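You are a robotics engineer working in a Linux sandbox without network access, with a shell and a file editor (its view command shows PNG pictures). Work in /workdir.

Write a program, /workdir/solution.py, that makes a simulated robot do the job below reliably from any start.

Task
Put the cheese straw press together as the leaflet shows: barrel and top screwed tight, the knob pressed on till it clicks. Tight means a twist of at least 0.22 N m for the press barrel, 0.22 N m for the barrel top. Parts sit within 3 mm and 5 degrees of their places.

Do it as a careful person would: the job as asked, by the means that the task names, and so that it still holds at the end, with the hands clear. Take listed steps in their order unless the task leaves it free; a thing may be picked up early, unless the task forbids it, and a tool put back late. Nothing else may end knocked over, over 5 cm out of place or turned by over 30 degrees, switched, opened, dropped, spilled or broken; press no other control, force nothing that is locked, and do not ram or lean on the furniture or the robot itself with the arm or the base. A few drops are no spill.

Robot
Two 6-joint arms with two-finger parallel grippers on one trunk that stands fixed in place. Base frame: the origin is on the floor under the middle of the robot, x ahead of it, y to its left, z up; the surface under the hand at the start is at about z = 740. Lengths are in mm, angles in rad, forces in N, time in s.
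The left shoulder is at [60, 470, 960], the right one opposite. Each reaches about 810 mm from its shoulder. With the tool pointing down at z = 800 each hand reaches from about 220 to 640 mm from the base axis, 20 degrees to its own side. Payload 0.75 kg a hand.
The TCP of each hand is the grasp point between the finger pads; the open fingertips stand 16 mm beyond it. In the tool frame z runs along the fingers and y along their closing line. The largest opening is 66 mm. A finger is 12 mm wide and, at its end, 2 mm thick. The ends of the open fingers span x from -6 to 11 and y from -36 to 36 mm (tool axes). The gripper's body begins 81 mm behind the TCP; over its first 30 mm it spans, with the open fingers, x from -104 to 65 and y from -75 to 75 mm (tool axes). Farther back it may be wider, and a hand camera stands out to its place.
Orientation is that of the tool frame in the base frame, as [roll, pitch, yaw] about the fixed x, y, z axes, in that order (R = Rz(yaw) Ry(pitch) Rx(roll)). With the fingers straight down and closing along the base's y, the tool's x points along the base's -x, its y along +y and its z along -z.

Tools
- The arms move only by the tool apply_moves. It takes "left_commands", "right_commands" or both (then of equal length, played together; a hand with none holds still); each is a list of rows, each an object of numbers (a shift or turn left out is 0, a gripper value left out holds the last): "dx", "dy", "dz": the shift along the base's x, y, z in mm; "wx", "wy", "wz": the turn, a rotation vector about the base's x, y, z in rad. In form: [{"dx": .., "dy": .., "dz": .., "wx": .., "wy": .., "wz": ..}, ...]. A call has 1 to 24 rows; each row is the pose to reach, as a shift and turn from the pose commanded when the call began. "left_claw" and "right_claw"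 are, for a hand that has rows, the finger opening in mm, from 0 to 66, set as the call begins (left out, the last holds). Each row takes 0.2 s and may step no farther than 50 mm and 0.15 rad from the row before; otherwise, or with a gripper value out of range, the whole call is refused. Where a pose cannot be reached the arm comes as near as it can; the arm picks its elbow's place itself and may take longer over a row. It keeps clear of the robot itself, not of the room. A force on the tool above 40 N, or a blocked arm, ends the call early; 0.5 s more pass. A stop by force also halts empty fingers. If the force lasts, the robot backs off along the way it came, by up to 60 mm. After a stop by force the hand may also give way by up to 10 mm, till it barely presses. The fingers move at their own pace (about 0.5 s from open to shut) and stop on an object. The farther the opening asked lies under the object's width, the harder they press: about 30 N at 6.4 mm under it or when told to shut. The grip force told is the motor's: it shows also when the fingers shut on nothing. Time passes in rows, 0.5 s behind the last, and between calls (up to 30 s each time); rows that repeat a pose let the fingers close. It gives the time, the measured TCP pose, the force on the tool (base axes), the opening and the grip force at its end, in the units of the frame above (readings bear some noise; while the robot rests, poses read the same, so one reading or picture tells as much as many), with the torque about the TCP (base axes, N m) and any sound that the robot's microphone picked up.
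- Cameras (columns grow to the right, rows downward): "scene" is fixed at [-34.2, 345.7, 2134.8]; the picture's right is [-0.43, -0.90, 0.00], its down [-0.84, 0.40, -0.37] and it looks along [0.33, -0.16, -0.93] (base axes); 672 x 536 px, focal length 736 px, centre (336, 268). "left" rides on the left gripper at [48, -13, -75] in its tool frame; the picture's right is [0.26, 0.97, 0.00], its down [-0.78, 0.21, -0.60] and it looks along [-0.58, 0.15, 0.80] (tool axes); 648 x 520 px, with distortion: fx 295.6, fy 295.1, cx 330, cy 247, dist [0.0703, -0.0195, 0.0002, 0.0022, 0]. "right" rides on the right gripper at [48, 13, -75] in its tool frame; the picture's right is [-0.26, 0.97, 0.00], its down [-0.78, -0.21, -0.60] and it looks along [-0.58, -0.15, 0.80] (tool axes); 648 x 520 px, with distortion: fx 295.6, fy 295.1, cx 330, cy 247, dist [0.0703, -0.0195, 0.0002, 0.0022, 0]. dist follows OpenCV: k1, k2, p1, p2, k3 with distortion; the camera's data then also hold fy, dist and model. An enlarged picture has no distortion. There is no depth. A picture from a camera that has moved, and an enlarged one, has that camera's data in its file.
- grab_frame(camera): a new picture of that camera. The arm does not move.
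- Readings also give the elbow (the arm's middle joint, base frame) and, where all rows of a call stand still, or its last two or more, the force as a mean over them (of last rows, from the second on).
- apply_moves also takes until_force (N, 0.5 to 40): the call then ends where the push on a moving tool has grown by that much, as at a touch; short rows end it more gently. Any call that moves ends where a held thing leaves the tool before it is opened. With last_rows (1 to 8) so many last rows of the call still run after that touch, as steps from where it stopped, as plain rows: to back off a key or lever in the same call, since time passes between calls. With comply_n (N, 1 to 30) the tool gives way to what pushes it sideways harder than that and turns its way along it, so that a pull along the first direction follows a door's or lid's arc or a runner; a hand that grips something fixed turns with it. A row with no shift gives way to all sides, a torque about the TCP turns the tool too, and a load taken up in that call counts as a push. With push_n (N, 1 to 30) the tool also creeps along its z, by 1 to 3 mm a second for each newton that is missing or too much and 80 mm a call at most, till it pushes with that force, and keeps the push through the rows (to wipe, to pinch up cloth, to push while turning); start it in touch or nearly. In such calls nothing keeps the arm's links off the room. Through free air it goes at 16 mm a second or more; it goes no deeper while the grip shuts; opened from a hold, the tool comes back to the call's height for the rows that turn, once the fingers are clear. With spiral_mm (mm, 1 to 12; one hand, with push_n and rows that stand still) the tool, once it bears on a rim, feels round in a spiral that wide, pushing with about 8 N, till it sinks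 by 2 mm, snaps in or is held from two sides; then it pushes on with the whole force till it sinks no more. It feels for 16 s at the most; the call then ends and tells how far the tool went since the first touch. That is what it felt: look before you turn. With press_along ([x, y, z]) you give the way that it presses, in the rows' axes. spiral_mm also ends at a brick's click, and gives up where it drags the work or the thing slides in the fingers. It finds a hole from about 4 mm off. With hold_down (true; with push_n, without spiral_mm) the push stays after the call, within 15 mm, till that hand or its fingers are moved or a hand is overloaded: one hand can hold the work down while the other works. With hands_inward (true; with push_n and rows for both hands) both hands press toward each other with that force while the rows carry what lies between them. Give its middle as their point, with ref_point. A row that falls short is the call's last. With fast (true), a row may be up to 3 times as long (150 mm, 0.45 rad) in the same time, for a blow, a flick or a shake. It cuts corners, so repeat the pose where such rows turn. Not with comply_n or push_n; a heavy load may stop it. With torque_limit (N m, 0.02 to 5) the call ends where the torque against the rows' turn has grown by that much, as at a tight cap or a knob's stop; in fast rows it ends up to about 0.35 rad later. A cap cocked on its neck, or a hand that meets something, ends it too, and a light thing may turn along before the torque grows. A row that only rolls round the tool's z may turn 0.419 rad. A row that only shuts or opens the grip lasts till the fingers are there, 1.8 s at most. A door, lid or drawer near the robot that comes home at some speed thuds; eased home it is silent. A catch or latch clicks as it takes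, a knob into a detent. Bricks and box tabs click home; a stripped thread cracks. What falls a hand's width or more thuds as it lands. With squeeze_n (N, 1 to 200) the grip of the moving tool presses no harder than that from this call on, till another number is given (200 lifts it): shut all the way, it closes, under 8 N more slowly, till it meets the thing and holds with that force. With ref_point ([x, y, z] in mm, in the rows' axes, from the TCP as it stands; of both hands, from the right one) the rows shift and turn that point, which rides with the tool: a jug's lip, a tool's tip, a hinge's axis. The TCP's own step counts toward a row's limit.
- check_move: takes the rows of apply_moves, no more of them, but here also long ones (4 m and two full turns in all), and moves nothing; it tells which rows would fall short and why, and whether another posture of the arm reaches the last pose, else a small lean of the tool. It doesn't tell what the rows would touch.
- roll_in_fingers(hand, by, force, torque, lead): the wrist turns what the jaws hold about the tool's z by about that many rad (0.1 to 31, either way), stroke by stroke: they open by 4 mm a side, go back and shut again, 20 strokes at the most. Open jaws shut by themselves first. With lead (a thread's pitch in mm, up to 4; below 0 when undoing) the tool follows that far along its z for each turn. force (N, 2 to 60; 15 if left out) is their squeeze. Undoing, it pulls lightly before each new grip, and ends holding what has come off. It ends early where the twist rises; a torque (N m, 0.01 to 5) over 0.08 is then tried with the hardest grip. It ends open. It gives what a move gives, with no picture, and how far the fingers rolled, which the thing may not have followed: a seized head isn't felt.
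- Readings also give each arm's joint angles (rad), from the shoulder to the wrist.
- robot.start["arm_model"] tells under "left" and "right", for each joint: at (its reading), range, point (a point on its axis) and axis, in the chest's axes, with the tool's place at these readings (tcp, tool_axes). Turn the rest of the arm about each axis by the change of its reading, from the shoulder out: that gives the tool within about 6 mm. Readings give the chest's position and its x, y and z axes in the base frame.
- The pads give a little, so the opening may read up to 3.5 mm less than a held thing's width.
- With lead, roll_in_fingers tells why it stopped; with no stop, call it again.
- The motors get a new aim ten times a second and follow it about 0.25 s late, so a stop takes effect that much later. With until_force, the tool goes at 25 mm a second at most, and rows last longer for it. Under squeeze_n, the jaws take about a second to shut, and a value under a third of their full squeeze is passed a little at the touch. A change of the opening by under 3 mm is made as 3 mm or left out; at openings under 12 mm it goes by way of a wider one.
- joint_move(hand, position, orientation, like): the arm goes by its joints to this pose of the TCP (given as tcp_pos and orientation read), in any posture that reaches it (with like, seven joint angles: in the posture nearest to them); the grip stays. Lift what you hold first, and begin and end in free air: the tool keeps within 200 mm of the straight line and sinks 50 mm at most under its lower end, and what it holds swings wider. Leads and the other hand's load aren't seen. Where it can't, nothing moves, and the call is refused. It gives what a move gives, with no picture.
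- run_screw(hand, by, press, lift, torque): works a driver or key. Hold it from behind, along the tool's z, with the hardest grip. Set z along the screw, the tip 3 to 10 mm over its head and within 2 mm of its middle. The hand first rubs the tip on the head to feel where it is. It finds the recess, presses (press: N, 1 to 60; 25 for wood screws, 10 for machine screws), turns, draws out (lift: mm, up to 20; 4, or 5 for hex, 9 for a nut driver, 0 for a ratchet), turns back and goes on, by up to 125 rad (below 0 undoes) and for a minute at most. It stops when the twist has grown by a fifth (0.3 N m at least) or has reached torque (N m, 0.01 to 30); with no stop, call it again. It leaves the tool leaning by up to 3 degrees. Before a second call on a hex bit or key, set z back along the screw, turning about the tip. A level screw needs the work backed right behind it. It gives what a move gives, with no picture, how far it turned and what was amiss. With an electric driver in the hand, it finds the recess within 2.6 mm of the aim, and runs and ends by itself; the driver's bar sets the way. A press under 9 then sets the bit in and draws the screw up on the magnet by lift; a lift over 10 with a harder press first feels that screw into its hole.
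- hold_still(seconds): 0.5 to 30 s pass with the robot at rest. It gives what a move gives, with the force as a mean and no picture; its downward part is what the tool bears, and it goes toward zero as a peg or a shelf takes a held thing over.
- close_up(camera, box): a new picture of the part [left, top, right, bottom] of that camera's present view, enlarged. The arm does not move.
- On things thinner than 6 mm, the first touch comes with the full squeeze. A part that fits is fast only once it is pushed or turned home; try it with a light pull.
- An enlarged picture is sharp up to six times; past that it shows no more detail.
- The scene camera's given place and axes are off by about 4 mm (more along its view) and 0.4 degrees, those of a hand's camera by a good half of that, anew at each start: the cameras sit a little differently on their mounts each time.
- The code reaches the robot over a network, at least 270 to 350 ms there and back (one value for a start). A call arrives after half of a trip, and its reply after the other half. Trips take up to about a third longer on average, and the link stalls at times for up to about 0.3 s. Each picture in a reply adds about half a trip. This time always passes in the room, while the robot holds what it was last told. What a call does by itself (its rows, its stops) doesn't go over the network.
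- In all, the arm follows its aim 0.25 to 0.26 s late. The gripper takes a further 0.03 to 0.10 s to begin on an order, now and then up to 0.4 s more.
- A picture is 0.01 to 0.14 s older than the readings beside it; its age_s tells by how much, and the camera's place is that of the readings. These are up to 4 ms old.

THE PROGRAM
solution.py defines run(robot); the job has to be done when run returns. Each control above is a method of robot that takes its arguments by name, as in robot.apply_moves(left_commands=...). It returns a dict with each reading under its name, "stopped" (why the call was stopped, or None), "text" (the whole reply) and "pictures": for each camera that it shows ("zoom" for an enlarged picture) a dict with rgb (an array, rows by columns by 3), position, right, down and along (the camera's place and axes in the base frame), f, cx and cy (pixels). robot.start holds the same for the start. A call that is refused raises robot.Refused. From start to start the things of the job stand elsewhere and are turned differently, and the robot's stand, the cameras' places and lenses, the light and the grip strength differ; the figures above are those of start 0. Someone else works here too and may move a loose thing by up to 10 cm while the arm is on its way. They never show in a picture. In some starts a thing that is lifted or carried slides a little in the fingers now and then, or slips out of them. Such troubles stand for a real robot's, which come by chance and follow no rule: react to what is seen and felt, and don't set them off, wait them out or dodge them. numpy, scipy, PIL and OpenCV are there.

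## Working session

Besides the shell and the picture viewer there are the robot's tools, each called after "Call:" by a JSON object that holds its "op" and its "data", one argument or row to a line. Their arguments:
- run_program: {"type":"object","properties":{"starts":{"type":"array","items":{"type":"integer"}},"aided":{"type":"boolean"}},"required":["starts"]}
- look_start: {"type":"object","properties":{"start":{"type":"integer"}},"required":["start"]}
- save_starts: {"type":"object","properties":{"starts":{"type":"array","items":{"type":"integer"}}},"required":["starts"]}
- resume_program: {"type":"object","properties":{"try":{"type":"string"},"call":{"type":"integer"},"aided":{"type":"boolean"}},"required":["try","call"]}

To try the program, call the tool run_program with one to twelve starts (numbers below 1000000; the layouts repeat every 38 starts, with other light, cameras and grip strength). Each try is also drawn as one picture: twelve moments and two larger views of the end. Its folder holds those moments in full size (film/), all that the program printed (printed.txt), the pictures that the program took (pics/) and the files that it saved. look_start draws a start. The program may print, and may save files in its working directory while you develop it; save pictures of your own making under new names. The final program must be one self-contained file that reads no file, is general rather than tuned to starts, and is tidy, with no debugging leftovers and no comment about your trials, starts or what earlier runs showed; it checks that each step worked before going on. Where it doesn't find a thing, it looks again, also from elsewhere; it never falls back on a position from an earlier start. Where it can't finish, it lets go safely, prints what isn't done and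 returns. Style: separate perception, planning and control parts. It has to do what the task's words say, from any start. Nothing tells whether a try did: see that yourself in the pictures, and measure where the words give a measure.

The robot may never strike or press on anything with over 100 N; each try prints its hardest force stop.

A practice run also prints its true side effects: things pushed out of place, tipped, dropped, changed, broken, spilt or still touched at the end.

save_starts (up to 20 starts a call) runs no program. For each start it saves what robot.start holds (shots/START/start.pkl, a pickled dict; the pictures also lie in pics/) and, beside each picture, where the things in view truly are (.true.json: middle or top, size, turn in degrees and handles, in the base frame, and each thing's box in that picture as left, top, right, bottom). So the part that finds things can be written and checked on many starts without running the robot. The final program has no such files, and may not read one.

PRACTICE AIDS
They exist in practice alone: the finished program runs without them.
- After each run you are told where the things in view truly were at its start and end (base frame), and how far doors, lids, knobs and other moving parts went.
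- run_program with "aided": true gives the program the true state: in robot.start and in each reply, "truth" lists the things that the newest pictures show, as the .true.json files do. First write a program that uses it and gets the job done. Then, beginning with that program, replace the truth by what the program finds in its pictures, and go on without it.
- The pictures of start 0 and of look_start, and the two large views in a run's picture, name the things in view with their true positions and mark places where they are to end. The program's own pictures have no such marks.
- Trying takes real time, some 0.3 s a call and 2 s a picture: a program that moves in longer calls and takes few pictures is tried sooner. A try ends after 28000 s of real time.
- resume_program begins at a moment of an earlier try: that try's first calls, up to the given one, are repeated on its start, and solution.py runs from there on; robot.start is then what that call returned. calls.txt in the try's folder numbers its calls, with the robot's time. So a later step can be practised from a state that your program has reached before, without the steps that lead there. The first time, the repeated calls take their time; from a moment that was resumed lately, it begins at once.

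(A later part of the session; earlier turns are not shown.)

```bash
cd /workdir && cat src/65_cell.py
```

```text
# ======================================================================================
# Control: getting about, looking for things and handling loose parts
# ======================================================================================

class Cell:
    """The two arms at the table.  One works at a time; the other rests unless it holds something."""

    def __init__(self, robot):
        self.rig, self.world = Rig(robot), World()
        self.left, self.right = self.arms = [self.rig.arms[hand] for hand in HANDS]
        self.page = None
        self.last_seen = {}
        for arm in self.arms:
            arm.resting = resting_joints(arm, self.world.obstacles(), self.rig.camera_frame("scene")[:3, 3])

    # ---- getting about ----

    def other(self, arm):
        return self.right if arm is self.left else self.left

    def space(self, arm, opening=None, but=(), laden=True, now=False, berth=0.0):
        """The room for an arm: as it is now, or once the other arm has made way."""
        other = self.other(arm)
        body = Balls(other.body(other.joints if now or other.held is not None else other.resting))
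        load = transform(arm.hold, arm.held.shape.rims) if laden and arm.held is not None else None
        return Space(arm, self.world.obstacles([*but, arm.held], berth) + [body], opening, load)

    def neighbours(self, *but):
        return [part for part in self.world.parts.values() if part.frame is not None and part not in but]

    def crowd(self, part):
        return [other for other in self.neighbours(part) if other.distance(part.rims).min() < 60.0]

    def go(self, arm, joints, claw=None):
        path = plan_route(self.space(arm, max(claw or 0.0, arm.opening), now=True), arm.joints, joints)
        if path is None:
            raise Trouble("there is no free way for the %s arm" % arm.hand)
        arm.traverse(path, claw)

    def back_off(self, arm, way, length=STAND_OFF):
        arm.follow(plan_way_out(self.space(arm, now=True), arm.joints, way, length), BRISK, rest=1)

    def rest(self, arm):
        if np.abs(arm.joints - arm.resting).max() > 0.08:
            self.go(arm, arm.resting)

    def travel(self, arm, joints, claw=None):
        """Go to some joints once the other arm has made way, for which it may need room itself."""
        other = self.other(arm)
        if other.held is None:
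            try:
                self.rest(other)
            except Trouble:
                self.rest(arm)
                self.rest(other)
        self.go(arm, joints, claw)

    def go_and_see(self, arm, point, distances, **options):
        """Take a hand's camera to where it sees a point, from the least distance that there is room for."""
        for distance in distances:
            for joints in vantages(self.space(arm, 66.0), arm.joints, point, distance, **options):
                self.travel(arm, joints, 66.0)
                return True
        return False

    def go_near(self, point, distances):
        """Have the nearer free hand see a point; gives its arm, or None."""
        def effort(arm):
            return norm(point - arm.kin.shoulder) + 0.3 * norm(point - arm.tool[:3, 3])

        return next((arm for arm in sorted(self.arms, key=effort)
                     if arm.held is None and self.go_and_see(arm, point, distances)), None)

    # ---- finding out where things are ----

    def calibrate(self):
        """Look at the leaflet from many postures, and work out the arms' and cameras' errors from that."""
        for arm in self.arms:
            self.rest(arm)
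        whole = self.rig.look("scene")
        sheet = guess_leaflet(whole)
        corners = [[x * LEAFLET_WIDTH, y * LEAFLET_LENGTH, 0.0] for x in (-0.5, 0.5) for y in (0.0, 1.0)]
        reference = self.rig.look("scene", transform(sheet, corners), 40.0)
        views = []
        for attempt in range(3):
            for arm in self.arms:
                for joints in leaflet_stations(self.space(arm), sheet, 10, attempt):
                    with contextlib.suppress(Trouble):
                        self.travel(arm, joints)
                        views.append(self.rig.look(arm.hand))
            matches = match_print(reference, views, sheet)
            if min(sum(match[0].camera == hand for match in matches) for hand in HANDS) < 6:
                continue
            self.rig.scene_error, page, misfit = calibrate(reference, matches, {a.hand: a.kin for a in self.arms}, sheet)
            if misfit < 0.4:
                whole.frame = whole.read_frame @ self.rig.scene_error
                self.place_leaflet(centre_leaflet(page, [match[0] for match in matches] + [whole]))
                return
        raise Trouble("the cameras could not be calibrated on the leaflet")

    def place_leaflet(self, page):
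        self.page = page
        self.world.leaflet = Block(page @ pose([0.0, LEAFLET_LENGTH / 2.0, -100.0]),
                                   [LEAFLET_WIDTH + 20.0, LEAFLET_LENGTH + 20.0, 210.0])

    def wide_look(self, camera, points=None, margin=0.0):
        """A picture to search in, with the arms and the leaflet left out."""
        view = self.rig.look(camera, points, margin)
        view.cover(leaflet_corners(self.page))
        for arm in self.arms:
            if arm.hand != camera:
                view.cover_balls(arm.body(arm.joints))
        return view

    def scene_views(self):
        for arm in self.arms:
            self.rest(arm)
        return [self.wide_look("scene", [x, y, TABLE_Z + 20.0], 170.0) for x in (370.0, 620.0)
                for y in (-280.0, 0.0, 280.0, 560.0)]

    def hand_view(self, point, distances, points=None, margin=0.0):
        """A picture of a place by the nearer free hand, in a list that is empty if neither gets there."""
        arm = self.go_near(point, distances)
        return [] if arm is None else [self.wide_look(arm.hand, points, margin)]

    def survey(self):
        """Find the table, the boards and all the parts."""
        views = self.scene_views()
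        for arm, places in ((self.right, ((340, -200), (600, -200), (330, 0))),
                            (self.left, ((340, 500), (600, 500), (600, 150), (340, 150)))):
            for x, y in places:
                point = np.array([x, y, TABLE_Z])
                swing = bearing(arm.kin, point)
                if self.go_and_see(arm, point, (400.0,), swings=(-swing, 0.0, -swing / 2.0)):
                    views.append(self.wide_look(arm.hand))
        self.rig.wood = wood_shades(views)
        for view in views:
            view.wood = self.rig.wood[view.camera]
        self.world.table_low, self.world.table_high = find_table(views)
        self.world.boards = find_boards(views, self.world)
        self.search(views)

    def lose(self, part):
        self.last_seen[part.name], part.frame = part.middle, None

    def search(self, views=()):
        """Look, from more and more places, until every part is found."""
        views, tried, area = list(views), [], None
        for attempt in range(16):
            missing = [name for name, part in self.world.parts.items() if part.frame is None]
            for name, fit in find_parts(missing, views, self.world, area).items() if views else ():
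                if merit(fit) < SURE_FIT:
                    views += self.hand_view(fit.part.middle, (230.0, 300.0, 380.0), fit.part.rims, 30.0)
                    fit = refit(fit.part, views[-1:], self.world)
                if fit is not None and merit(fit) > POOR_FIT:
                    self.world.parts[name].frame = fit.part.frame
                    missing.remove(name)
            if not missing:
                return
            if attempt % 6 == 2:
                views, area = views[-4:] + self.scene_views(), None
            else:
                tried.append(least_seen(views, self.world, self.last_seen.get(missing[0]), tried))
                views += self.hand_view(tried[-1], (340.0, 420.0))
                area = (tried[-1][:2] - 240.0, tried[-1][:2] + 240.0)
        raise Trouble("the %s cannot be found" % " and the ".join(missing))

    def inspect(self, arm, part):
        """Look closely at a part; if it has gone, search for it.  Tells whether it lay where it was thought to."""
        view = self.rig.look(arm.hand, part.rims, 14.0)
        fit = refit(part, [view], self.world, self.crowd(part))
        if fit is not None:
            part.frame = fit.part.frame
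            return True
        self.lose(part)
        self.search()
        return norm(part.middle - self.last_seen[part.name]) < 6.0

    def measure_hold(self, arm):
        """See how the part lies in the fingers."""
        self.check_hold(arm)
        view = self.rig.look(arm.hand, arm.held.rims, 10.0)
        view.doubt = 0.1
        fit = fit_held(arm.held, view)
        if fit.score > 0.33:
            arm.hold = inverse(view.tool) @ fit.part.frame
            arm.held.frame = arm.tool @ arm.hold

    def check_hold(self, arm):
        if arm.held is not None and arm.opening < arm.width - 6.0:
            part, arm.held = arm.held, None
            self.lose(part)
            raise Trouble("the %s has slipped out of the fingers" % part.name)

    # ---- handling loose parts ----

    def plan_grasp(self, arm, part, aims, width, usable=None):
        shun = [Berth(other, BERTH * (other in self.world.fitted)) for other in self.neighbours(part)]
        shun += self.world.boards * bool(part.rims[:, 2].min() < TABLE_Z + 5.0)
        return best_aim(arm, aims, self.space(arm, opening_for(width), berth=2.0), shun, usable=usable)

    def plan_fitting_grasp(self, part):
        """The left hand's grasp from straight above the part's top, with which it is put on."""
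        grip = GRIPS[part.name]
        if squared_frame(part, self.left.kin)[2, 2] < 0.75:
            return None
        return self.plan_grasp(self.left, part, grasp_aims(part, self.left.kin, (0.0,), (grip.fitting,), grip.width), grip.width)

    def plan_moving_grasp(self, part, spots):
        """A grasp by either hand after which the part can be stood on one of some spots, or be handed over."""
        grip, upright = GRIPS[part.name], squared_frame(part, self.left.kin)[2, 2]
        plans = []
        for arm in self.arms:
            if upright < -0.75 and grip.upturned is not None:
                aims = grasp_aims(part, arm.kin, [math.pi - lean for lean in STANDING_LEANS[:4]], (grip.upturned,),
                                  grip.upturned_width)
                plans.append(self.plan_grasp(arm, part, aims, grip.upturned_width))
                continue
            space, known = self.space(arm, opening_for(grip.width), but=[part], berth=BERTH), {}

            def can_stand(aim):
                if aim.notes["kind"] not in known:
                    known[aim.notes["kind"]] = plan_standing(arm, aim.notes["hold"], spots, space) is not None
                return known[aim.notes["kind"]]

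            heights = grip.moving if upright < 0.75 or part.name != "plunger" else (grip.fitting,) + grip.moving
            aims = grasp_aims(part, arm.kin, STANDING_LEANS if upright > 0.75 else LYING_LEANS, heights, grip.width)
            plans.append(self.plan_grasp(arm, part, aims, grip.width, can_stand))
        return min(filter(None, plans), key=lambda plan: plan.cost, default=None)

    def plan_any_grasp(self, part):
        """A grasp from whichever side a hand gets at the part."""
        grip = GRIPS[part.name]
        choices = [(grip.moving, grip.width)] + [((grip.upturned,), grip.upturned_width)] * (grip.upturned is not None)
        plans = [self.plan_grasp(arm, part, skewed(grasp_aims(part, arm.kin, ANY_LEANS, heights, width)), width)
                 for arm in self.arms for heights, width in choices]
        return min(filter(None, plans), key=lambda plan: plan.cost, default=None)

    def look_closely(self, part):
        """Go and see a part with the nearer free hand."""
        arm = self.go_near(part.middle, (170.0, 230.0, 300.0))
        if arm is not None:
            self.inspect(arm, part)

    def pick(self, part, planner):
        """Go to the part, look at it again and take it, as a planner says; gives the arm, or None for no grasp."""
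        def is_near(plan):
            return (plan is not None and plan.arm is arm and np.abs(plan.before - arm.joints).max() < 0.3
                    and norm((arm.tool - arm.kin.forward(plan.before))[:3, 3]) < 14.0)

        for _ in range(6):
            grasp = planner()
            if grasp is None:
                return None
            arm = grasp.arm
            arm.wide = opening_for(grasp.notes["width"])
            self.travel(arm, grasp.before, arm.wide)
            if not self.inspect(arm, part):
                continue
            grasp = planner()
            if is_near(grasp) and self.close_in(part, grasp):
                arm.follow(raised(arm.kin, arm.joints, LIFT) or raised(arm.kin, arm.joints, LIFT / 3.0) or [arm.joints], BRISK)
                self.check_hold(arm)
                return arm
        raise Trouble("the %s does not stay where it is seen" % part.name)

    def close_in(self, part, grasp, watch=True):
        """From just before a grasp, go in and shut the fingers; False if a last look shows that the part has gone."""
        arm, way = grasp.arm, -unit(grasp.back)
        arm.line_up(shifted(grasp.tool, -28.0 * way), way, 1.0)
        if watch and not is_still_there(part, self.rig.look(arm.hand, part.rims, 14.0), self.crowd(part)):
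            self.back_off(arm, -way, STAND_OFF - 28.0)
            return False
        short = arm.advance(grasp.tool, way)
        if short > 1.5:
            short = arm.advance(grasp.tool, way, min(short + 1.0, 4.0))
        if short > 4.0:
            raise Trouble("the fingers do not get round the %s" % part.name)
        if not arm.grip(grasp.notes["width"]):
            raise Trouble("the fingers shut to %.0f mm on the %s" % (arm.opening, part.name))
        slip = transform(inverse(arm.tool), grasp.tool[:3, 3]) * [1.0, 0.0, 1.0]
        arm.held, arm.hold, arm.width = part, shifted(grasp.notes["hold"], slip), arm.opening
        part.frame = arm.tool @ arm.hold
        return True

    def spots_for(self, part, arm=None):
        return free_spots(self.world, part, (arm or self.left).kin, self.neighbours(part))

    def halfway_spots(self, part):
        """Places for a part that is taken towards the left hand in more than one go."""
        kin = self.left.kin
        stands = part.tilt < 0.3 and all(arm.held is not part for arm in self.arms)
        return free_spots(self.world, part, kin, self.neighbours(part), level_reach(kin, part.middle) - 50.0 if stands else 1e3)

    def stand(self, arm, spots):
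        """Stand the held part upright on one of some spots, and let go of it."""
        part = arm.held
        self.measure_hold(arm)
        space = self.space(arm, arm.wide, laden=False, berth=BERTH)
        plans = (plan_standing(arm, arm.hold, [(cost, spot + gap * UP) for cost, spot in choice], space, self.neighbours(part))
                 for choice in (spots, self.halfway_spots(part)) for gap in (0.0, 2.5, 5.0))
        plan = next(filter(None, plans), None)
        if plan is None:
            raise Trouble("there is no way to stand the %s up" % part.name)
        self.travel(arm, plan.before)
        self.measure_hold(arm)
        self.set_down(arm, upright_tool(arm.tool, arm.hold, plan.notes["place"]))
        part.stand_at(np.append(part.frame[:2, 3], self.world.floors(part.middle, 0.0)[0]))

    def plan_laying(self, arm):
        """How to lay the held part down, best so that the hand can then take it the right way to stand it up."""
        part, grip = arm.held, GRIPS[arm.held.name]
        space = self.space(arm, arm.wide, laden=False, berth=BERTH)

        def can_take(aim):
            aims = grasp_aims(aim.notes["laid"], arm.kin, LYING_LEANS[1:2], grip.moving[:1], grip.width, (0.0, math.pi))
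            return best_aim(arm, aims, space) is not None

        aims = list(laying_aims(self.world, part, arm.hold, self.spots_for(part, arm), self.neighbours(part)))
        return best_aim(arm, aims, space, self.neighbours(part), usable=can_take) or best_aim(arm, aims, space, margin=-3.0)

    def lay_down(self, arm):
        self.measure_hold(arm)
        part, plan = arm.held, self.plan_laying(arm)
        if plan is None:
            raise Trouble("there is no place to lay the %s down" % part.name)
        self.travel(arm, plan.before)
        self.measure_hold(arm)
        laid = plan.notes["laid"]
        axes = turn_onto(part.frame[:3, 2], laid.frame[:3, 2]) @ part.frame[:3, :3]
        self.set_down(arm, pose(laid.frame[:3, 3], axes) @ inverse(arm.hold))

    def set_down(self, arm, tool):
        """Lower the held part till it bears on the table, which is sooner if it has slid in the fingers."""
        arm.line_up(shifted(tool, 32.0 * UP), -UP, 3.0)
        if not any(arm.advance(shifted(tool, height * UP), -UP) > 3.5 and arm.force[2] > 8.0 for height in (20.0, 9.0)):
            if arm.advance(tool, -UP, 1.5) > 1.0 and arm.force[2] < 8.0:
                arm.advance(tool, -UP, 4.0)
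        self.release(arm)

    def release(self, arm):
        self.check_hold(arm)
        arm.let_go()
        self.back_off(arm, -arm.tool[:3, 2])

    def hand_over(self, giver):
        """Pass a part that is held by its foot to the other hand, which takes it by its top."""
        part, taker = giver.held, self.other(giver)
        grip = GRIPS[part.name]
        taker.wide = opening_for(grip.width)

        def plan_taking(frame, tool):
            return best_aim(taker, taking_aims(frame, tool, grip), Space(taker, self.world.obstacles([part]), taker.wide))

        self.measure_hold(giver)
        plan = best_aim(giver, giving_aims(giver.hold, taker), self.space(giver), margin=30.0,
                        usable=lambda aim: plan_taking(aim.notes["frame"], aim.tool) is not None)
        if plan is None:
            raise Trouble("there is no way to hand the %s over" % part.name)
        self.travel(giver, plan.before)
        giver.glide(plan.tool)
        for _ in range(2):
            self.measure_hold(giver)
            grasp = plan_taking(part.frame, giver.tool)
            if grasp is None:
                raise Trouble("the other hand cannot reach the %s" % part.name)
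            self.travel(taker, grasp.before, taker.wide)
        fit = Fit(part, [self.rig.look(taker.hand, part.rims, 10.0)], pose_spread(1.5, 0.02)).settle(ROUGH_REACHES[3:])
        self.close_in(part, (fit.score > 0.4 and plan_taking(fit.part.frame, giver.tool)) or grasp, watch=False)
        self.release(giver)
        self.rest(giver)

    def restand(self, part, spots):
        """Stand a part upright on one of the spots that a function gives, or get a step nearer to that.

        Tells whether the part could be taken at all.
        """
        for choice in (spots, lambda: self.halfway_spots(part)):
            arm = self.pick(part, lambda: self.plan_moving_grasp(part, choice()))
            if arm is not None:
                if arm.hold[2, 2] > 0.5:
                    self.hand_over(arm)
                    arm = self.other(arm)
                self.stand(arm, choice())
                return True
        arm = self.pick(part, lambda: self.plan_any_grasp(part)) if 0.7 < part.tilt < 2.4 else None
        if arm is not None:
            self.lay_down(arm)
        return arm is not None

    def take_away(self, part, place):
        """Stand a part well away from a place and from where it is; tells whether it could be taken."""
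        return self.restand(part, lambda: [(cost, spot) for cost, spot in self.spots_for(part)
                                           if min(norm(spot - place), norm(spot - part.middle) + 50.0) > 150.0])

    def shift_aside(self, part, loose):
        """Stand the loose part that lies nearest to a part elsewhere."""
        gaps = cheapest_first((other.distance(part.rims).min(), other) for other in loose if other is not part)
        if not any(self.take_away(other, part.middle) for gap, other in gaps if gap < 150.0):
            raise Trouble("there is no way to get at the %s" % part.name)

    @staticmethod
    def is_covered(part, loose):
        """Whether another loose part leans on this one."""
        return any(other is not part and other.tilt > 0.1 and other.distance(part.rims).min() < 4.0
                   and other.middle[2] > part.middle[2] for other in loose)

    def fetch(self, part, loose):
        """Get a part into the left hand, held from straight above its top."""
        for attempt in range(6):
            covered = self.is_covered(part, loose)
            if not covered and self.pick(part, lambda: self.plan_fitting_grasp(part)):
                return
            if not covered and self.restand(part, lambda: self.spots_for(part)):
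                continue
            if attempt % 2 == 0:
                self.look_closely(part)
            else:
                self.shift_aside(part, loose)
        raise Trouble("the %s cannot be taken from above" % part.name)

    def recover(self):
        """Get both hands empty and clear, and find again what has been lost."""
        self.rig.call("hold_still", seconds=0.8)
        for arm in self.arms:
            with contextlib.suppress(Trouble):
                self.check_hold(arm)
            if arm.held is None:
                arm.let_go()
            if self.space(arm, laden=False).clearance([arm.joints])[0] < 25.0 or arm.held is not None:
                self.back_off(arm, UP if arm.held is not None else -arm.tool[:3, 2])
        for arm in self.arms:
            if arm.held is not None:
                try:
                    self.stand(arm, self.spots_for(arm.held))
                except Trouble:
                    self.check_hold(arm)
                    self.lay_down(arm)
```

```bash
cd /workdir && cat src/60_control.py && cat dev/cock2.py && grep -n "def star_height" -A45 src/45_finding.py && grep -n "def brass_share" -A20 src/*.py
```

```text
# ======================================================================================
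# Control: the arms
# ======================================================================================

ROW_KEYS = ("dx", "dy", "dz", "wx", "wy", "wz")
STIFFNESS = np.array([43.0, 265.0, 227.0, 10.4, 37.0, 10.4])
JOINT_SCATTER = np.array([0.001, 0.003, 0.002, 0.0015, 0.0015, 0.0015])
AIM_DRIFT = np.array([0.6] * 3 + [0.0015] * 3)
FAST, BRISK, SLOW, CREEP = (40.0, 0.125), (22.0, 0.08), (8.0, 0.04), (2.0, 0.012)


class Arm:
    """One arm's readings and its aim, which has to lead the soft joints by their sag and friction."""

    def __init__(self, rig, hand):
        self.rig, self.hand = rig, hand
        self.nominal = Kinematics(rig.robot.start, hand)
        self.kin = Kinematics(rig.robot.start, hand)
        self.held = self.hold = self.resting = None
        self.wide = self.width = 66.0
        self.friction_trim = np.zeros(6)
        self.read(rig.robot.start)
        self.lose_aim()

    def read(self, reply):
        rough = np.array(reply[self.hand + "_joint angles"])[Kinematics.REAL_JOINTS]
        read = pose(reply[self.hand + "_tcp_pos"], from_rpy(reply[self.hand + "_orientation"]))
        weight = np.array([0.01] * 3 + [1.0] * 3)
        self.joints = rough + np.linalg.lstsq(
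            np.vstack([self.nominal.jacobian(rough) * weight[:, None], np.eye(6)]),
            np.concatenate([difference(self.nominal.forward(rough), read) * weight, np.zeros(6)]), rcond=None)[0]
        self.force = np.array(reply.get(self.hand + "_mean force", reply[self.hand + "_ft_force"]))
        self.torque = np.array(reply[self.hand + "_torque"])
        self.opening = reply[self.hand + "_opening"]
        if self.held is not None:
            self.held.frame = self.tool @ self.hold

    @property
    def tool(self):
        return self.kin.forward(self.joints)

    def body(self, joints):
        return np.vstack(arm_balls(self.kin, joints, hand_balls(self.hand, self.opening)))

    def lose_aim(self):
        """After a stop the aim is known only as far as the readings tell."""
        self.aim = self.joints + self.lead(self.joints, np.zeros(6))
        self.doubt = np.diag([12.0] * 3 + [0.03] * 3) ** 2

    def lead(self, joints, direction):
        """How far the aim has to lie ahead of joints that move in this direction."""
        load = self.kin.weight_torques(joints)
        sag = np.array([0.0, -0.005 - 0.0026 * load[1], -0.0055, -0.012 * load[3], 0.0015 - 0.011 * load[4], 0.0])
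        friction = np.array([0.0025, 0.006 + 0.002 * abs(load[1]), 0.0075, 0.0028, 0.0036, 0.0028])
        return sag + (friction + self.friction_trim) * direction

    def strain(self, joints, force, point=None):
        """The further lead with which the tool pushes with a force (N) at a point."""
        return self.kin.jacobian(joints, point)[:3].T @ np.asarray(force, float) / 1000.0 / STIFFNESS

    def send(self, aims, claw=None):
        """Play aims as rows, with more rows where a step is too long."""
        poses = [self.nominal.forward(self.aim)]
        steps = [self.aim]
        for aim in aims:
            step = difference(poses[-1], self.nominal.forward(aim))
            count = int(max(norm(step[:3]) / 47.0, norm(step[3:]) / 0.145)) + 1
            steps += list(np.linspace(steps[-1], aim, count + 1)[1:])
            poses += [self.nominal.forward(q) for q in steps[-count:]]
        options = {} if claw is None else {self.hand + "_claw": float(np.clip(claw, 0.0, 66.0))}
        for first in range(0, len(steps) - 1, 24):
            rows = [dict(zip(ROW_KEYS, map(float, difference(poses[first], p)))) for p in poses[first + 1:first + 25]]
            self.command("apply_moves", steps[first + len(rows)], **{self.hand + "_commands": rows}, **options)

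    def command(self, tool, aim, **arguments):
        """Make a call that is to end at an aim, and check that it got there."""
        reply = self.rig.call(tool, **arguments)
        if reply["stopped"] or "out of reach" in reply["text"]:
            self.lose_aim()
            if "now the measured one" in reply["text"]:
                self.aim = self.joints.copy()
            raise Trouble("the %s hand was stopped: %s" % (self.hand, reply["stopped"] or "a row fell short"))
        self.aim = aim

    def pace_path(self, path, pace):
        """Joints along a path, one for each row, gathering and losing speed gently."""
        poses = [self.nominal.forward(q) for q in path]
        steps = [difference(a, b) for a, b in zip(poses, poses[1:])]
        cost = [max(norm(s[:3]) / pace[0], norm(s[3:]) / pace[1], np.abs(b - a).max() / (1.5 * pace[1]), 1e-6)
                for s, a, b in zip(steps, path, path[1:])]
        along = np.concatenate([[0.0], np.cumsum(cost)])
        for count in itertools.count(1):
            speeds = np.minimum(1.0, np.minimum(0.5 * np.arange(1, count + 1), 0.3 * np.arange(count, 0, -1)))
            if speeds.sum() >= along[-1]:
                marks = np.cumsum(speeds) * along[-1] / speeds.sum()
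                return np.array([np.interp(marks, along, column) for column in np.array(path).T]).T

    def follow(self, path, pace=FAST, claw=None, rest=2, free=True, push=None):
        """Take the joints along a path from where they are; in free air, learn from where they end."""
        begin = self.joints
        rows = self.pace_path([begin] + list(path), pace)
        direction, turning_point, aims = np.zeros(6), begin.copy(), []
        for joints in rows:
            moved = joints - turning_point
            fresh = np.abs(moved) > 0.0015
            direction[fresh] = np.sign(moved[fresh])
            turning_point[fresh] = joints[fresh]
            aims.append(joints + self.lead(joints, direction) + (0.0 if push is None else self.strain(joints, push)))
        self.send(aims + aims[-1:] * rest, claw)
        if free and rest > 0:
            if norm((self.kin.forward(rows[-1]) - self.tool)[:3, 3]) > 8.0 and norm(self.force) > 16.0:
                raise Trouble("the %s hand has met something" % self.hand)
            self.learn(rows[-1] - self.joints, direction, np.ptp(np.vstack([begin, rows]), axis=0))

    def traverse(self, path, claw):
        """Follow a route; rows cannot be relied on where the wrist is nearly straight, so go by the joints there."""
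        straight = [k for k, joints in enumerate(path[:-1]) if abs(joints[4]) < STRAIGHT_WRIST]
        if straight:
            self.follow(path[:straight[0]], claw=claw, rest=0)
            path = path[straight[0]:]
            with contextlib.suppress(self.rig.robot.Refused):
                beyond = straight[-1] + 1 - straight[0]
                aim = path[beyond] + self.lead(path[beyond], np.sign(path[beyond] - self.joints))
                tool = self.nominal.forward(aim)
                self.command("joint_move", aim, hand=self.hand, position=tool[:3, 3].tolist(), orientation=to_rpy(tool),
                             like=np.insert(aim, 2, 0.0).tolist())
                path = path[beyond:]
        self.follow(path, claw=claw, rest=3)

    def learn(self, shortfall, direction, travel):
        """Book what the joints fell short by on the aim, and a little of it on their friction."""
        self.doubt += np.diag(AIM_DRIFT * (0.15 + min(travel.max() / 0.3, 1.0))) ** 2
        jacobian = self.nominal.jacobian(self.joints)
        inverted = np.linalg.pinv(jacobian, 1e-5)
        doubt = inverted @ self.doubt @ inverted.T
        gain = doubt @ np.linalg.inv(doubt + np.diag(np.where(travel > 0.012, JOINT_SCATTER, 4.0 * JOINT_SCATTER)) ** 2)
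        self.aim = self.aim - gain @ shortfall
        self.doubt = jacobian @ (doubt - gain @ doubt) @ jacobian.T
        left_over = np.clip(shortfall - gain @ shortfall, -0.004, 0.004)
        self.friction_trim = np.clip(self.friction_trim + 0.2 * (travel > 0.012) * direction * left_over, -0.002, 0.004)

    def joints_for(self, tool, near):
        joints = self.kin.solve(tool, near)
        if joints is None:
            raise Trouble("the place is beyond the %s hand's reach" % self.hand)
        return joints

    def straight(self, *goals):
        """Joints along straight ways from pose to pose."""
        path = [self.joints]
        for goal in goals:
            piece = straight_path(self.kin, path[-1], goal)
            if piece is None:
                raise Trouble("the %s hand cannot go straight on from here" % self.hand)
            path += piece
        return path[1:]

    def glide(self, goal, pace=BRISK, **options):
        self.follow(self.straight(goal), pace, **options)

    def line_up(self, goal, way, tolerance=0.8):
        """Come to a pose along a way, again from a little back until the readings agree with it."""
        self.follow(self.straight(shifted(goal, -12.0 * way), goal), BRISK)
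        for _ in range(3):
            error = (goal - self.tool)[:3, 3]
            if norm(np.cross(error, way)) < tolerance and abs(error @ way) < 2.0:
                break
            self.doubt += np.diag(1.5 * AIM_DRIFT) ** 2
            self.follow(self.straight(shifted(goal, -10.0 * way), goal), SLOW)

    def advance(self, goal, way, beyond=0.0, pace=SLOW):
        """Go on to a pose, aiming beyond it, where something may be in the way; tells by how much it fell short."""
        self.glide(shifted(goal, beyond * way), pace, free=False)
        return float((goal - self.tool)[:3, 3] @ way)

    def bear_down(self, goals, force):
        """Play poses, one a row, while the push downwards goes over to a force (N) as it is read."""
        joints = self.joints
        slack = self.aim - joints - self.lead(joints, np.zeros(6))
        unit_push = self.strain(joints, -UP)
        jacobian = self.kin.jacobian(joints)
        present = jacobian[2] @ slack / (jacobian[2] @ unit_push)
        wanted = present + force - self.force[2]
        aims = []
        for goal, push in zip(goals, np.linspace(present, wanted, len(goals) + 1)[1:]):
            joints = self.joints_for(shifted(goal, UP * (self.tool[2, 3] - goal[2, 3])), joints)
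            aims.append(joints + self.lead(joints, np.zeros(6)) + push * unit_push)
        self.send(aims + aims[-1:] * 2)

    def feel_in(self, goal):
        """Feel round for the way down to a pose, pressing lightly; tells whether the tool got lower."""
        for radius in (1.5, 2.5, 3.5, 4.5):
            level = shifted(goal, UP * (self.tool[2, 3] - goal[2, 3]))
            circle = [shifted(level, radius * heading(turn)) for turn in np.linspace(0.0, 2 * math.pi, 9)]
            self.follow(self.straight(*circle, level), CREEP, free=False, push=-3.0 * UP)
            if self.advance(goal, -UP, 2.0) < 3.0:
                return True
        return False

    def set_claw(self, opening):
        """Open or shut the fingers while the arm stays where it is, without strain."""
        rows = 3 + int(abs(self.opening - opening) / 25.0)
        self.send([self.joints + self.lead(self.joints, np.zeros(6))] * rows, opening)

    def grip(self, width):
        """Shut the fingers; tells whether they met something of this width."""
        self.set_claw(0.0)
        for _ in range(2):
            if self.opening > width + 1.5:
                self.set_claw(0.0)
        return width - 4.5 < self.opening < width + 2.0

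    def let_go(self):
        self.held = None
        self.set_claw(self.wide)
        if self.opening < self.wide - 3.0:
            self.set_claw(self.wide)


class Rig:
    """The link to the robot: its arms, its cameras and its microphone."""

    def __init__(self, robot):
        self.robot = robot
        self.arms = {hand: Arm(self, hand) for hand in HANDS}
        self.scene_error = np.eye(4)
        self.reply = robot.start
        self.wood = {}
        self.sounds = []

    def call(self, tool, **arguments):
        self.reply = getattr(self.robot, tool)(**arguments)
        for arm in self.arms.values():
            arm.read(self.reply)
        self.sounds += [line for line in self.reply["text"].splitlines() if line.startswith("heard")]
        return self.reply

    def camera_frame(self, camera):
        if camera == "scene":
            return picture_pose(self.robot.start["pictures"]["scene"]) @ self.scene_error
        return self.arms[camera].tool @ self.arms[camera].kin.mount

    def look(self, camera, points=None, margin=0.0):
        """A picture, enlarged to take in just these points and a margin (mm) round them."""
        lens = self.robot.start["pictures"][camera]
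        if points is None:
            picture = undistorted(self.robot.grab_frame(camera=camera)["pictures"][camera])
        else:
            box = zoom_box(lens, transform(inverse(self.camera_frame(camera)), np.atleast_2d(points)), margin)
            picture = self.robot.close_up(camera=camera, box=box)["pictures"]["zoom"]
        if camera == "scene":
            view = View(picture, camera)
            view.frame = view.read_frame @ self.scene_error
        else:
            arm = self.arms[camera]
            view = View(picture, camera, arm.nominal, arm.joints)
            place_view(view, arm.kin)
            cover_fingers(view, arm.opening)
        view.wood = self.wood.get(camera)
        return view




from live import *
import live
seen=set(); out=[]
for f in sorted(glob.glob('/workdir/runs/0[234]*/fits/*fit_upright_ring*'))[::1]:
    name,a,k,tr=pickle.load(open(f,'rb')); part,view,screens,reach=a[:4]
    if not tr or 'die' not in tr or 'ring' not in tr or any(s.name=='barrel' for s in screens): continue
    key=(f.split('/')[3],f.split('/')[-1][:3])
    if key in seen or len(glob.glob(f[:f.rindex('/')+4]+'_fit_upright_ring*'))<1: continue
    seen.add(key)
    if 'barrel' in tr and norm(np.subtract(tr['barrel']['centre'],tr['ring']['centre'])[:2])<70: continue
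    inring=norm(np.subtract(tr['die']['centre'],tr['ring']['centre']))<20
    ring=fit_upright(part,view,[s for s in screens if not inring],reach).part; site=np.append(ring.at(36)[:2],part.frame[2,3])
    h,w=star_height(pose(site),view,np.arange(8.0,45.0))
    pts=site+[[r*math.cos(t),r*math.sin(t),18] for r in (10,13,16) for t in np.arange(12)*math.pi/6]
    ok=view.sees(pts,[ring]); b=tint(shades_at(view,pts[ok][None],0.7)-view.wood,'brass').mean() if ok.any() else -1
    out.append((inring,tr['die']['tilt']>10 and inring,round(w,2),int(h),round(float(b),2)))
for o in ((1,0),(1,1),(0,0)): live._print(o,' '.join('%.2f/%d/%.2f'%x[2:] for x in sorted(out) if x[:2]==o))
265:def star_height(frame, view, heights):
266-    """The height on a die's axis about which the view is most like a six-pointed star, and how much so."""
267-    turns = np.arange(48) * math.pi / 24.0
268-    circles = np.arange(5.0, 8.6, 0.7)[:, None, None] * np.stack([np.cos(turns), np.sin(turns), 0.0 * turns], axis=1)
269-    aside = unit(np.cross(transform(inverse(frame), view.eye), UP))
270-
271-    def starriness(height, off):
272-        shades = shades_at(view, transform(frame, circles + height * UP + off * aside), 0.3).mean(axis=0)
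273-        waves = np.sum(np.abs(np.fft.rfft(shades, axis=0)) ** 2, axis=1)
274-        return waves[6] / (waves[2:12].sum() + 0.3)
275-
276-    worth, height = max((starriness(height, off), height) for height in heights for off in (-1.2, -0.6, 0.0, 0.6, 1.2))
277-    return height, worth
278-
279-
280-def brass_share(ring, view):
281-    """How much of the inside of a standing ring looks like the die."""
282-    points = transform(ring.frame, [radius * heading(turn) + 18.0 * UP for radius in (10.0, 13.0, 16.0)
283-                                    for turn in np.arange(12) * math.pi / 6.0])
284-    seen = view.sees(points, [ring])
285-    return float(np.sum(seen * tint(shades_at(view, points[None], 0.7) - view.wood, "brass")) / (seen.sum() + 1.0))
286-
287-
288-def finished(fit):
289-    return fit.settle((0.5, 0.35, 0.35), fit.part.shape.size / 25.0)
290-
291-
292-def lowered(fit, world):
293-    """One view hardly tells how high the end of a lying rod is: with nothing under it, it is on the floor."""
294-    part = fit.part
295-    rod = np.linspace(part.at(0.0), part.at(part.shape.height), 12)
296-    edge = world.board_gap(rod)
297-    if edge.min() < 12.0 and edge.max() > -12.0 or any(other.distance(rod).min() < 20.0 for other in fit.screens):
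298-        return fit
299-    axis = part.frame[:3, 2]
300-    axes = turn_onto(axis, unit(axis * [1.0, 1.0, 0.0]) + UP / math.tan(part.shape.lying)) @ part.frame[:3, :3]
301-    guess = slide_onto(Part(part.shape, pose(part.at(0.0), axes)), fit.views, level_shifts(3.0, 1.5), 1.5, fit.screens)[1]
302-    return Fit(guess, fit.views, pose_spread(3.0, 0.005, 0.1), fit.screens, floor=fit.floor).settle(ROUGH_REACHES)
303-
304-
305-def refit(part, views, world, screens=()):
306-    """A closer fit of a loose part that is about where it was; None if the views do not show it there."""
307-    lowest = part.rims[:, 2].min()
308-    floor = min(world.floors(part.middle, 1e3), key=lambda z: abs(z - lowest)) if lowest < TABLE_Z + 22.0 else None
309-    fits = [Fit(part, views, pose_spread(5.0, tilt, 0.1), screens, floor=floor).settle(ROUGH_REACHES) for tilt in (0.03, 0.1)]
310-    fits += fits_at(part.shape, part.at(part.shape.bulk), part.shape.rests, views, world, screens)
src/45_finding.py:280:def brass_share(ring, view):
src/45_finding.py-281-    """How much of the inside of a standing ring looks like the die."""
src/45_finding.py-282-    points = transform(ring.frame, [radius * heading(turn) + 18.0 * UP for radius in (10.0, 13.0, 16.0)
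src/45_finding.py-283-                                    for turn in np.arange(12) * math.pi / 6.0])
src/45_finding.py-284-    seen = view.sees(points, [ring])
src/45_finding.py-285-    return float(np.sum(seen * tint(shades_at(view, points[None], 0.7) - view.wood, "brass")) / (seen.sum() + 1.0))
src/45_finding.py-286-
src/45_finding.py-287-
src/45_finding.py-288-def finished(fit):
src/45_finding.py-289-    return fit.settle((0.5, 0.35, 0.35), fit.part.shape.size / 25.0)
src/45_finding.py-290-
src/45_finding.py-291-
src/45_finding.py-292-def lowered(fit, world):
src/45_finding.py-293-    """One view hardly tells how high the end of a lying rod is: with nothing under it, it is on the floor."""
src/45_finding.py-294-    part = fit.part
src/45_finding.py-295-    rod = np.linspace(part.at(0.0), part.at(part.shape.height), 12)
src/45_finding.py-296-    edge = world.board_gap(rod)
src/45_finding.py-297-    if edge.min() < 12.0 and edge.max() > -12.0 or any(other.distance(rod).min() < 20.0 for other in fit.screens):
src/45_finding.py-298-        return fit
src/45_finding.py-299-    axis = part.frame[:3, 2]
src/45_finding.py-300-    axes = turn_onto(axis, unit(axis * [1.0, 1.0, 0.0]) + UP / math.tan(part.shape.lying)) @ part.frame[:3, :3]
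```

```bash
cd /workdir && (time python dev/cock2.py) 2>&1 | fold -w 200 | tail -40; cat dev/live.py
```

```text
(1, 0) 0.73/13/1.00 0.80/8/1.00 0.80/12/1.00 0.80/14/1.00 0.80/15/1.00 0.81/12/1.00 0.81/14/1.00 0.81/15/1.00 0.82/13/1.00 0.82/14/1.00 0.82/14/1.00 0.82/15/1.00 0.82/15/1.00 0.82/16/1.00 0.83/11/1.00
 0.83/11/1.00 0.83/16/1.00 0.84/13/1.00 0.84/14/1.00 0.84/14/1.00 0.84/14/1.00 0.84/15/1.00 0.84/15/1.00 0.84/16/1.00 0.85/12/1.00 0.85/12/1.00 0.85/12/1.00 0.85/13/1.00 0.85/14/0.92 0.85/14/1.00 0.85
/14/1.00 0.85/14/1.00 0.85/15/1.00 0.85/16/1.00 0.85/17/1.00 0.86/12/1.00 0.86/12/1.00 0.86/12/1.00 0.86/12/1.00 0.86/13/1.00 0.86/13/1.00 0.86/13/1.00 0.86/14/0.92 0.86/14/0.93 0.86/14/1.00 0.86/15/1
.00 0.86/15/1.00 0.86/16/1.00 0.86/16/1.00 0.86/16/1.00 0.86/16/1.00 0.86/17/1.00 0.86/17/1.00 0.87/12/1.00 0.87/12/1.00 0.87/14/1.00 0.87/14/1.00 0.87/14/1.00 0.87/14/1.00 0.87/15/1.00 0.87/15/1.00 0
.87/16/1.00 0.87/17/1.00 0.88/10/1.00 0.88/10/1.00 0.88/12/1.00 0.88/13/1.00 0.88/14/0.99 0.88/14/1.00 0.88/15/1.00 0.88/15/1.00 0.88/15/1.00 0.88/16/1.00 0.89/11/0.95 0.89/12/1.00 0.89/13/1.00 0.89/1
3/1.00 0.89/13/1.00 0.89/14/1.00 0.89/14/1.00 0.89/15/1.00 0.89/15/1.00 0.89/16/1.00 0.89/17/1.00 0.89/17/1.00 0.89/17/1.00 0.90/12/1.00 0.90/12/1.00 0.90/13/1.00 0.90/13/1.00 0.90/14/0.92 0.90/14/1.0
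0 0.90/14/1.00 0.90/14/1.00 0.90/17/1.00 0.92/13/0.98 0.92/14/1.00 0.92/14/1.00 0.92/15/0.97 0.92/16/1.00 0.93/15/1.00 0.93/16/1.00 0.93/16/1.00 0.94/12/1.00 0.94/13/1.00 0.95/14/1.00
(1, 1) 0.06/8/0.76 0.06/8/0.77 0.06/8/0.77 0.06/14/0.81 0.06/18/0.72 0.06/21/0.73 0.06/22/0.74 0.07/8/0.75 0.07/8/0.75 0.07/8/0.76 0.07/19/0.72 0.07/20/0.72 0.07/20/0.73 0.07/21/0.74 0.07/22/0.74 0.07
/22/0.77 0.08/8/0.75 0.08/8/0.75 0.08/8/0.76 0.08/20/0.72 0.10/8/0.78 0.10/8/0.78 0.10/11/0.86 0.12/8/0.80 0.27/21/0.98 0.29/21/0.98 0.31/15/0.96 0.32/14/0.98 0.32/15/0.96 0.32/16/0.95 0.34/12/0.97 0.
34/12/0.98 0.38/11/0.97 0.58/10/1.00
(0, 0) 0.02/27/0.00 0.02/35/0.00 0.03/18/0.00 0.03/40/0.00 0.03/40/0.00 0.04/38/0.00 0.04/43/0.00 0.04/43/0.00 0.04/43/0.00 0.04/44/0.00 0.05/9/0.00 0.05/36/0.00 0.05/37/0.00 0.06/19/0.00 0.06/30/0.00
 0.06/38/0.00 0.06/38/0.00 0.06/41/0.00 0.06/44/0.00 0.06/44/0.00 0.07/29/0.00 0.07/30/0.00 0.07/31/0.00 0.07/31/0.00 0.07/39/0.00 0.07/39/0.00 0.07/39/0.00 0.07/40/0.00 0.07/42/0.00 0.08/10/0.00 0.08
/29/0.00 0.08/30/0.00 0.08/40/0.00 0.08/40/0.00 0.08/40/0.00 0.08/41/0.00 0.08/41/0.00 0.08/41/0.00 0.08/42/0.00 0.09/39/0.00 0.09/40/0.00 0.09/40/0.00 0.09/40/0.00 0.09/40/0.00 0.09/40/0.00 0.09/40/0
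.00 0.09/41/0.00 0.09/41/0.00 0.09/42/0.00 0.10/29/0.00 0.10/38/0.00 0.10/39/0.00 0.10/39/0.00 0.10/40/0.00 0.10/40/0.00 0.10/40/0.00 0.10/40/0.00 0.10/40/0.00 0.10/40/0.00 0.10/40/0.00 0.10/40/0.00 0
.10/41/0.00 0.10/41/0.00 0.10/41/0.00 0.10/41/0.00 0.10/41/0.00 0.10/42/0.00 0.11/16/-1.00 0.11/39/0.00 0.11/40/0.00 0.11/40/0.00 0.11/40/0.00 0.11/40/0.00 0.11/41/0.00 0.12/38/0.00 0.12/39/0.00 0.12/
40/0.00 0.12/40/0.00 0.12/40/0.00 0.12/40/0.00 0.12/40/0.00 0.12/41/0.00 0.12/41/0.00 0.13/39/0.00 0.13/39/0.00 0.13/40/0.00 0.13/40/0.00 0.13/40/0.00 0.13/40/0.00 0.13/40/0.00 0.13/41/0.00

real	0m16.860s
user	0m15.899s
sys	0m0.589s
"""Dev harness: src + cached calibration + comparisons with truth."""
import sys,glob,pickle,time,os,traceback
for _f in sorted(glob.glob('/workdir/src/*.py')): exec(compile(open(_f).read(),_f,'exec'))
np.set_printoptions(precision=1,suppress=True,linewidth=220)
_run=run; _print=print; TR={}; ST={}; CACHE=True
_log=open('log.txt','w',buffering=1) if '/runs/' in os.getcwd() else sys.stdout
def log(*a): _print('%4.0f #%d'%(ST.get('t',0),ST.get('n',0)),*a,file=_log)
def print(*a):
    if _log is sys.stdout: return _print(*a)
    log('>>>',*a)
    if 'is in place' not in str(a[0]): _print('%4.0f'%ST.get('t',0),*[str(x).replace('; the commanded pose is now the measured one','') for x in a])
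def key(S): return '%.1f_%.1f'%(S['left_tcp_pos'][0],S['pictures']['scene']['position'][0])
class Spy:
    def __init__(s,r): s.r=r; s.start=r.start; s.Refused=r.Refused
    def __getattr__(s,n):
        f=getattr(s.r,n)
        def g(**k):
            if n=='joint_move': log('  joint_move',k['hand'],np.array(k['like']))
            try: r=f(**k)
            except s.Refused as e: print('REFUSED',n,e); raise
            ST['n']=ST.get('n',0)+1; ST['t']=r.get('time',ST.get('t',0))
            if 'truth' in r and r['pictures']: ST['now']={t['name'].split()[-1]:t for t in r['truth']}; TR.update(ST['now'])
            ex=[l for l in r['text'].split('\n') if l.startswith('heard') or 'out of reach' in l]
            if ex or r.get('stopped'): log('   !!',ex,(r.get('stopped') or '')[:70],r.get('left_tcp_pos'),r.get('right_tcp_pos'))
            return r
        return g
def vs(part):
    t=ST.get('now',{}).get(part.name)
    if t is None: return ''
    return 'err %s tilt %.1f/%s'%(part.middle-t['centre'],math.degrees(part.tilt),t['tilt'])
def snap(tag,fit):
    if not fit.views: return
    v=fit.views[0]; im=v.rgb.copy(); P,T,W=outline(v,fit.part,fit.part.shape.size/20,fit.screens)
    for x in v.project(P)+fit.slips[0]: cv2.circle(im,tuple((x*16).round().astype(int)),14,(0,255,0),-1,cv2.LINE_AA,4)
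    cv2.imwrite('f%03d_%s_%s.jpg'%(ST.get('n',0),tag,fit.part.name),im[...,::-1])
def _vstate(v):
    d=dict(v.__dict__,_shades={},_grain={}); d['rgb']=cv2.imencode('.jpg',v.rgb,[1,97,cv2.IMWRITE_JPEG_SAMPLING_FACTOR,cv2.IMWRITE_JPEG_SAMPLING_FACTOR_444])[1]; return d
def _vset(v,d): v.__dict__.update(d); v.rgb=cv2.imdecode(d['rgb'],1)
View.__getstate__=_vstate; View.__setstate__=_vset
def _shape(n): return SHAPES[n]
Shape.__reduce__=lambda s:(_shape,(s.name,))
def keep(name,a,k):
    os.makedirs('fits',exist_ok=True); nm=a[0].name if hasattr(a[0],'name') else 'x'
    pickle.dump((name,a,k,ST.get('now') if name!='find' else TR),open('fits/%03d_%s_%s.pkl'%(ST.get('n',0),name,nm),'wb'))
def wrapf(name):
    f=globals()[name]
    def g(*a,**k):
        if _log is not sys.stdout: keep(name,a,k)
        t=time.process_time(); r=f(*a,**k)
        if _log is sys.stdout: return r
        if r is None: log(name,a[0].name,'None',ST.get('now',{}).get(a[0].name,{}).get('centre'),a[0].middle)
        else: log(name,r.part.name,'%.2f/%.2f'%(r.score,merit(r)),r.part.frame[:3,3],vs(r.part),'%.1fs'%(time.process_time()-t)); snap(name,r)
        return r
    globals()[name]=g
for _n in ('refit','fit_upright','fit_on_axis','fit_held'): wrapf(_n)
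_st=is_still_there
def is_still_there(part,view,screens):
    keep('still',(part,view,screens),{}); fit=Fit(part,[view],pose_spread(2.0,0.05,0.05),screens).settle(ROUGH_REACHES[4:]); r=_st(part,view,screens)
    log('  still',part.name,r,'%.2f'%merit(fit),fit.part.at(part.shape.bulk)-part.at(part.shape.bulk)); return r
_fp=find_parts
def find_parts(names,views,world,area=None):
    if _log is not sys.stdout and ST.setdefault('finds',0)<3: ST['finds']+=1; keep('find',(names,views,world,area),{})
    r=_fp(names,views,world,area); log('find',names,' '.join('%s %.2f %s %.0f;'%(n,merit(f),f.part.middle.round(),math.degrees(f.part.tilt)) for n,f in r.items())); return r
def wrapm(cls,name,after=None,before=None):
    f=getattr(cls,name)
    def g(s,*a,**k):
        if before: before(s,*a)
        t=time.process_time(); r=f(s,*a,**k)
        if after: after(s,r,time.process_time()-t,*a)
        return r
    setattr(cls,name,g)
def state(a): return 'F %s Mz %.2f op %.1f'%(a.force,a.torque[2],a.opening)
wrapm(Arm,'line_up',lambda s,r,t,goal,*a:log('  line_up',s.hand,(s.tool-goal)[:3,3],state(s)))
wrapm(Arm,'advance',lambda s,r,t,goal,*a:log('  advance',s.hand,'z %.0f'%goal[2,3],(s.tool-goal)[:3,3],np.array(a[1:2]),state(s)))
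wrapm(Arm,'grip',lambda s,r,t,w:log('  grip',s.hand,r,s.opening,w,'N',s.rig.reply[s.hand+'_finger_force']))
wrapm(Arm,'feel_in',lambda s,r,t,w:log('  feel_in',r))
wrapm(Press,'twist',lambda s,r,t,tool,a,b,p:log('  twist %.1f push %.0f -> %.2f'%(b,p,r),'cal %.3f nom %.3f'%(-s.arm.torque@s.arm.tool[:3,2],-s.arm.torque@s.arm.nominal.forward(s.arm.joints)[:3,2]),(s.arm.tool-tool)[:3,3],state(s.arm)))
wrapm(Press,'push_home',lambda s,r,t,f:log('  push_home',s.clicked))
wrapm(Cell,'measure_hold',lambda s,r,t,a:log('  hold',a.hand,transform(inverse(a.hold),PAD),'lean %.1f'%math.degrees(angle_between(a.hold[:3,2],-UP))))
def _plan(name):
    def after(s,r,t,part,*a): log(name,part.name,None if r is None else '%s %.1f %s %s'%(r.arm.hand,r.cost,np.array(r.notes['kind']),r.before),'%.1fs'%t)
    wrapm(Cell,name,after)
_plan('plan_fitting_grasp'); _plan('plan_any_grasp'); _plan('plan_moving_grasp')
for _n in ('look_closely','stand','lay_down','hand_over','shift_aside','recover'): wrapm(Cell,_n,before=lambda s,*a,_n=_n:log(_n))
def errors_of(k):
    a=inverse(k.read_stand)@k.stand; b=inverse(k.read_mount)@k.mount
    return np.r_[k.offset,a[:3,3],rotation_vector(a),b[:3,3],rotation_vector(b)]
_cal=Cell.calibrate
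def _calibrate(s):
    p='/workdir/dev/cal/%s.pkl'%key(s.rig.robot.start)
    if CACHE and os.path.exists(p):
        c=pickle.load(open(p,'rb'))
        for a in s.arms: a.kin.set_errors(c[a.hand])
        s.rig.scene_error=c['scene']; s.place_leaflet(c['page'])
    else:
        _cal(s); pickle.dump(dict({a.hand:errors_of(a.kin) for a in s.arms},scene=s.rig.scene_error,page=s.page),open(p,'wb'))
Cell.calibrate=_calibrate
def run(robot):
    try: _run(Spy(robot))
    except Exception: print(traceback.format_exc())
    import resource; print('cpu %.0f calls %d MB %d'%(time.process_time(),ST['n'],resource.getrusage(0).ru_maxrss/1024))
def _yaws():
    n=ST.get('now',{}); r,b=(n.get(k,{}) for k in('ring','barrel'))
    return 'ring %s %s rel %s tilt %s'%(r.get('centre'),r.get('yaw'),(b.get('yaw',0)-r.get('yaw',0)+180)%360-180,r.get('tilt'))
def _steady(s,part,plan):
    t=ST.get('now',{}).get(part.name); log('steady',part.name,part.middle,vs(part),_yaws())
wrapm(Press,'steady',before=_steady)
wrapm(Press,'tighten_barrel',lambda s,r,t,b:log('tighten_barrel',r,s.site,_yaws()))
wrapm(Press,'plan_steadying',lambda s,r,t,*a:log('plan_steadying',s.site,r[0],r[1].notes,r[1].before,'%.1fs'%t))
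_Fit=Fit.settle
def _settle(s,*a,**k):
    r=_Fit(s,*a,**k)
    if sys._getframe(1).f_code.co_name=='steady_ring' and _log is not sys.stdout:
        log('ring look %.2f'%r.score,'moved',r.part.middle-Part(r.part.shape,r.guess).middle,vs(r.part)); snap('side',r)
    return r
Fit.settle=_settle
_pr=plan_route
def plan_route(space,begin,end,*a):
    r=_pr(space,begin,end,*a)
    if r is None and _log is not sys.stdout:
        os.makedirs('fits',exist_ok=True); pickle.dump((space,begin,end),open('fits/%03d_route.pkl'%ST.get('n',0),'wb')); log('NO ROUTE',begin,end,space.gaps([begin]).ravel().round(),space.gaps([end]).ravel().round())
    return r
```

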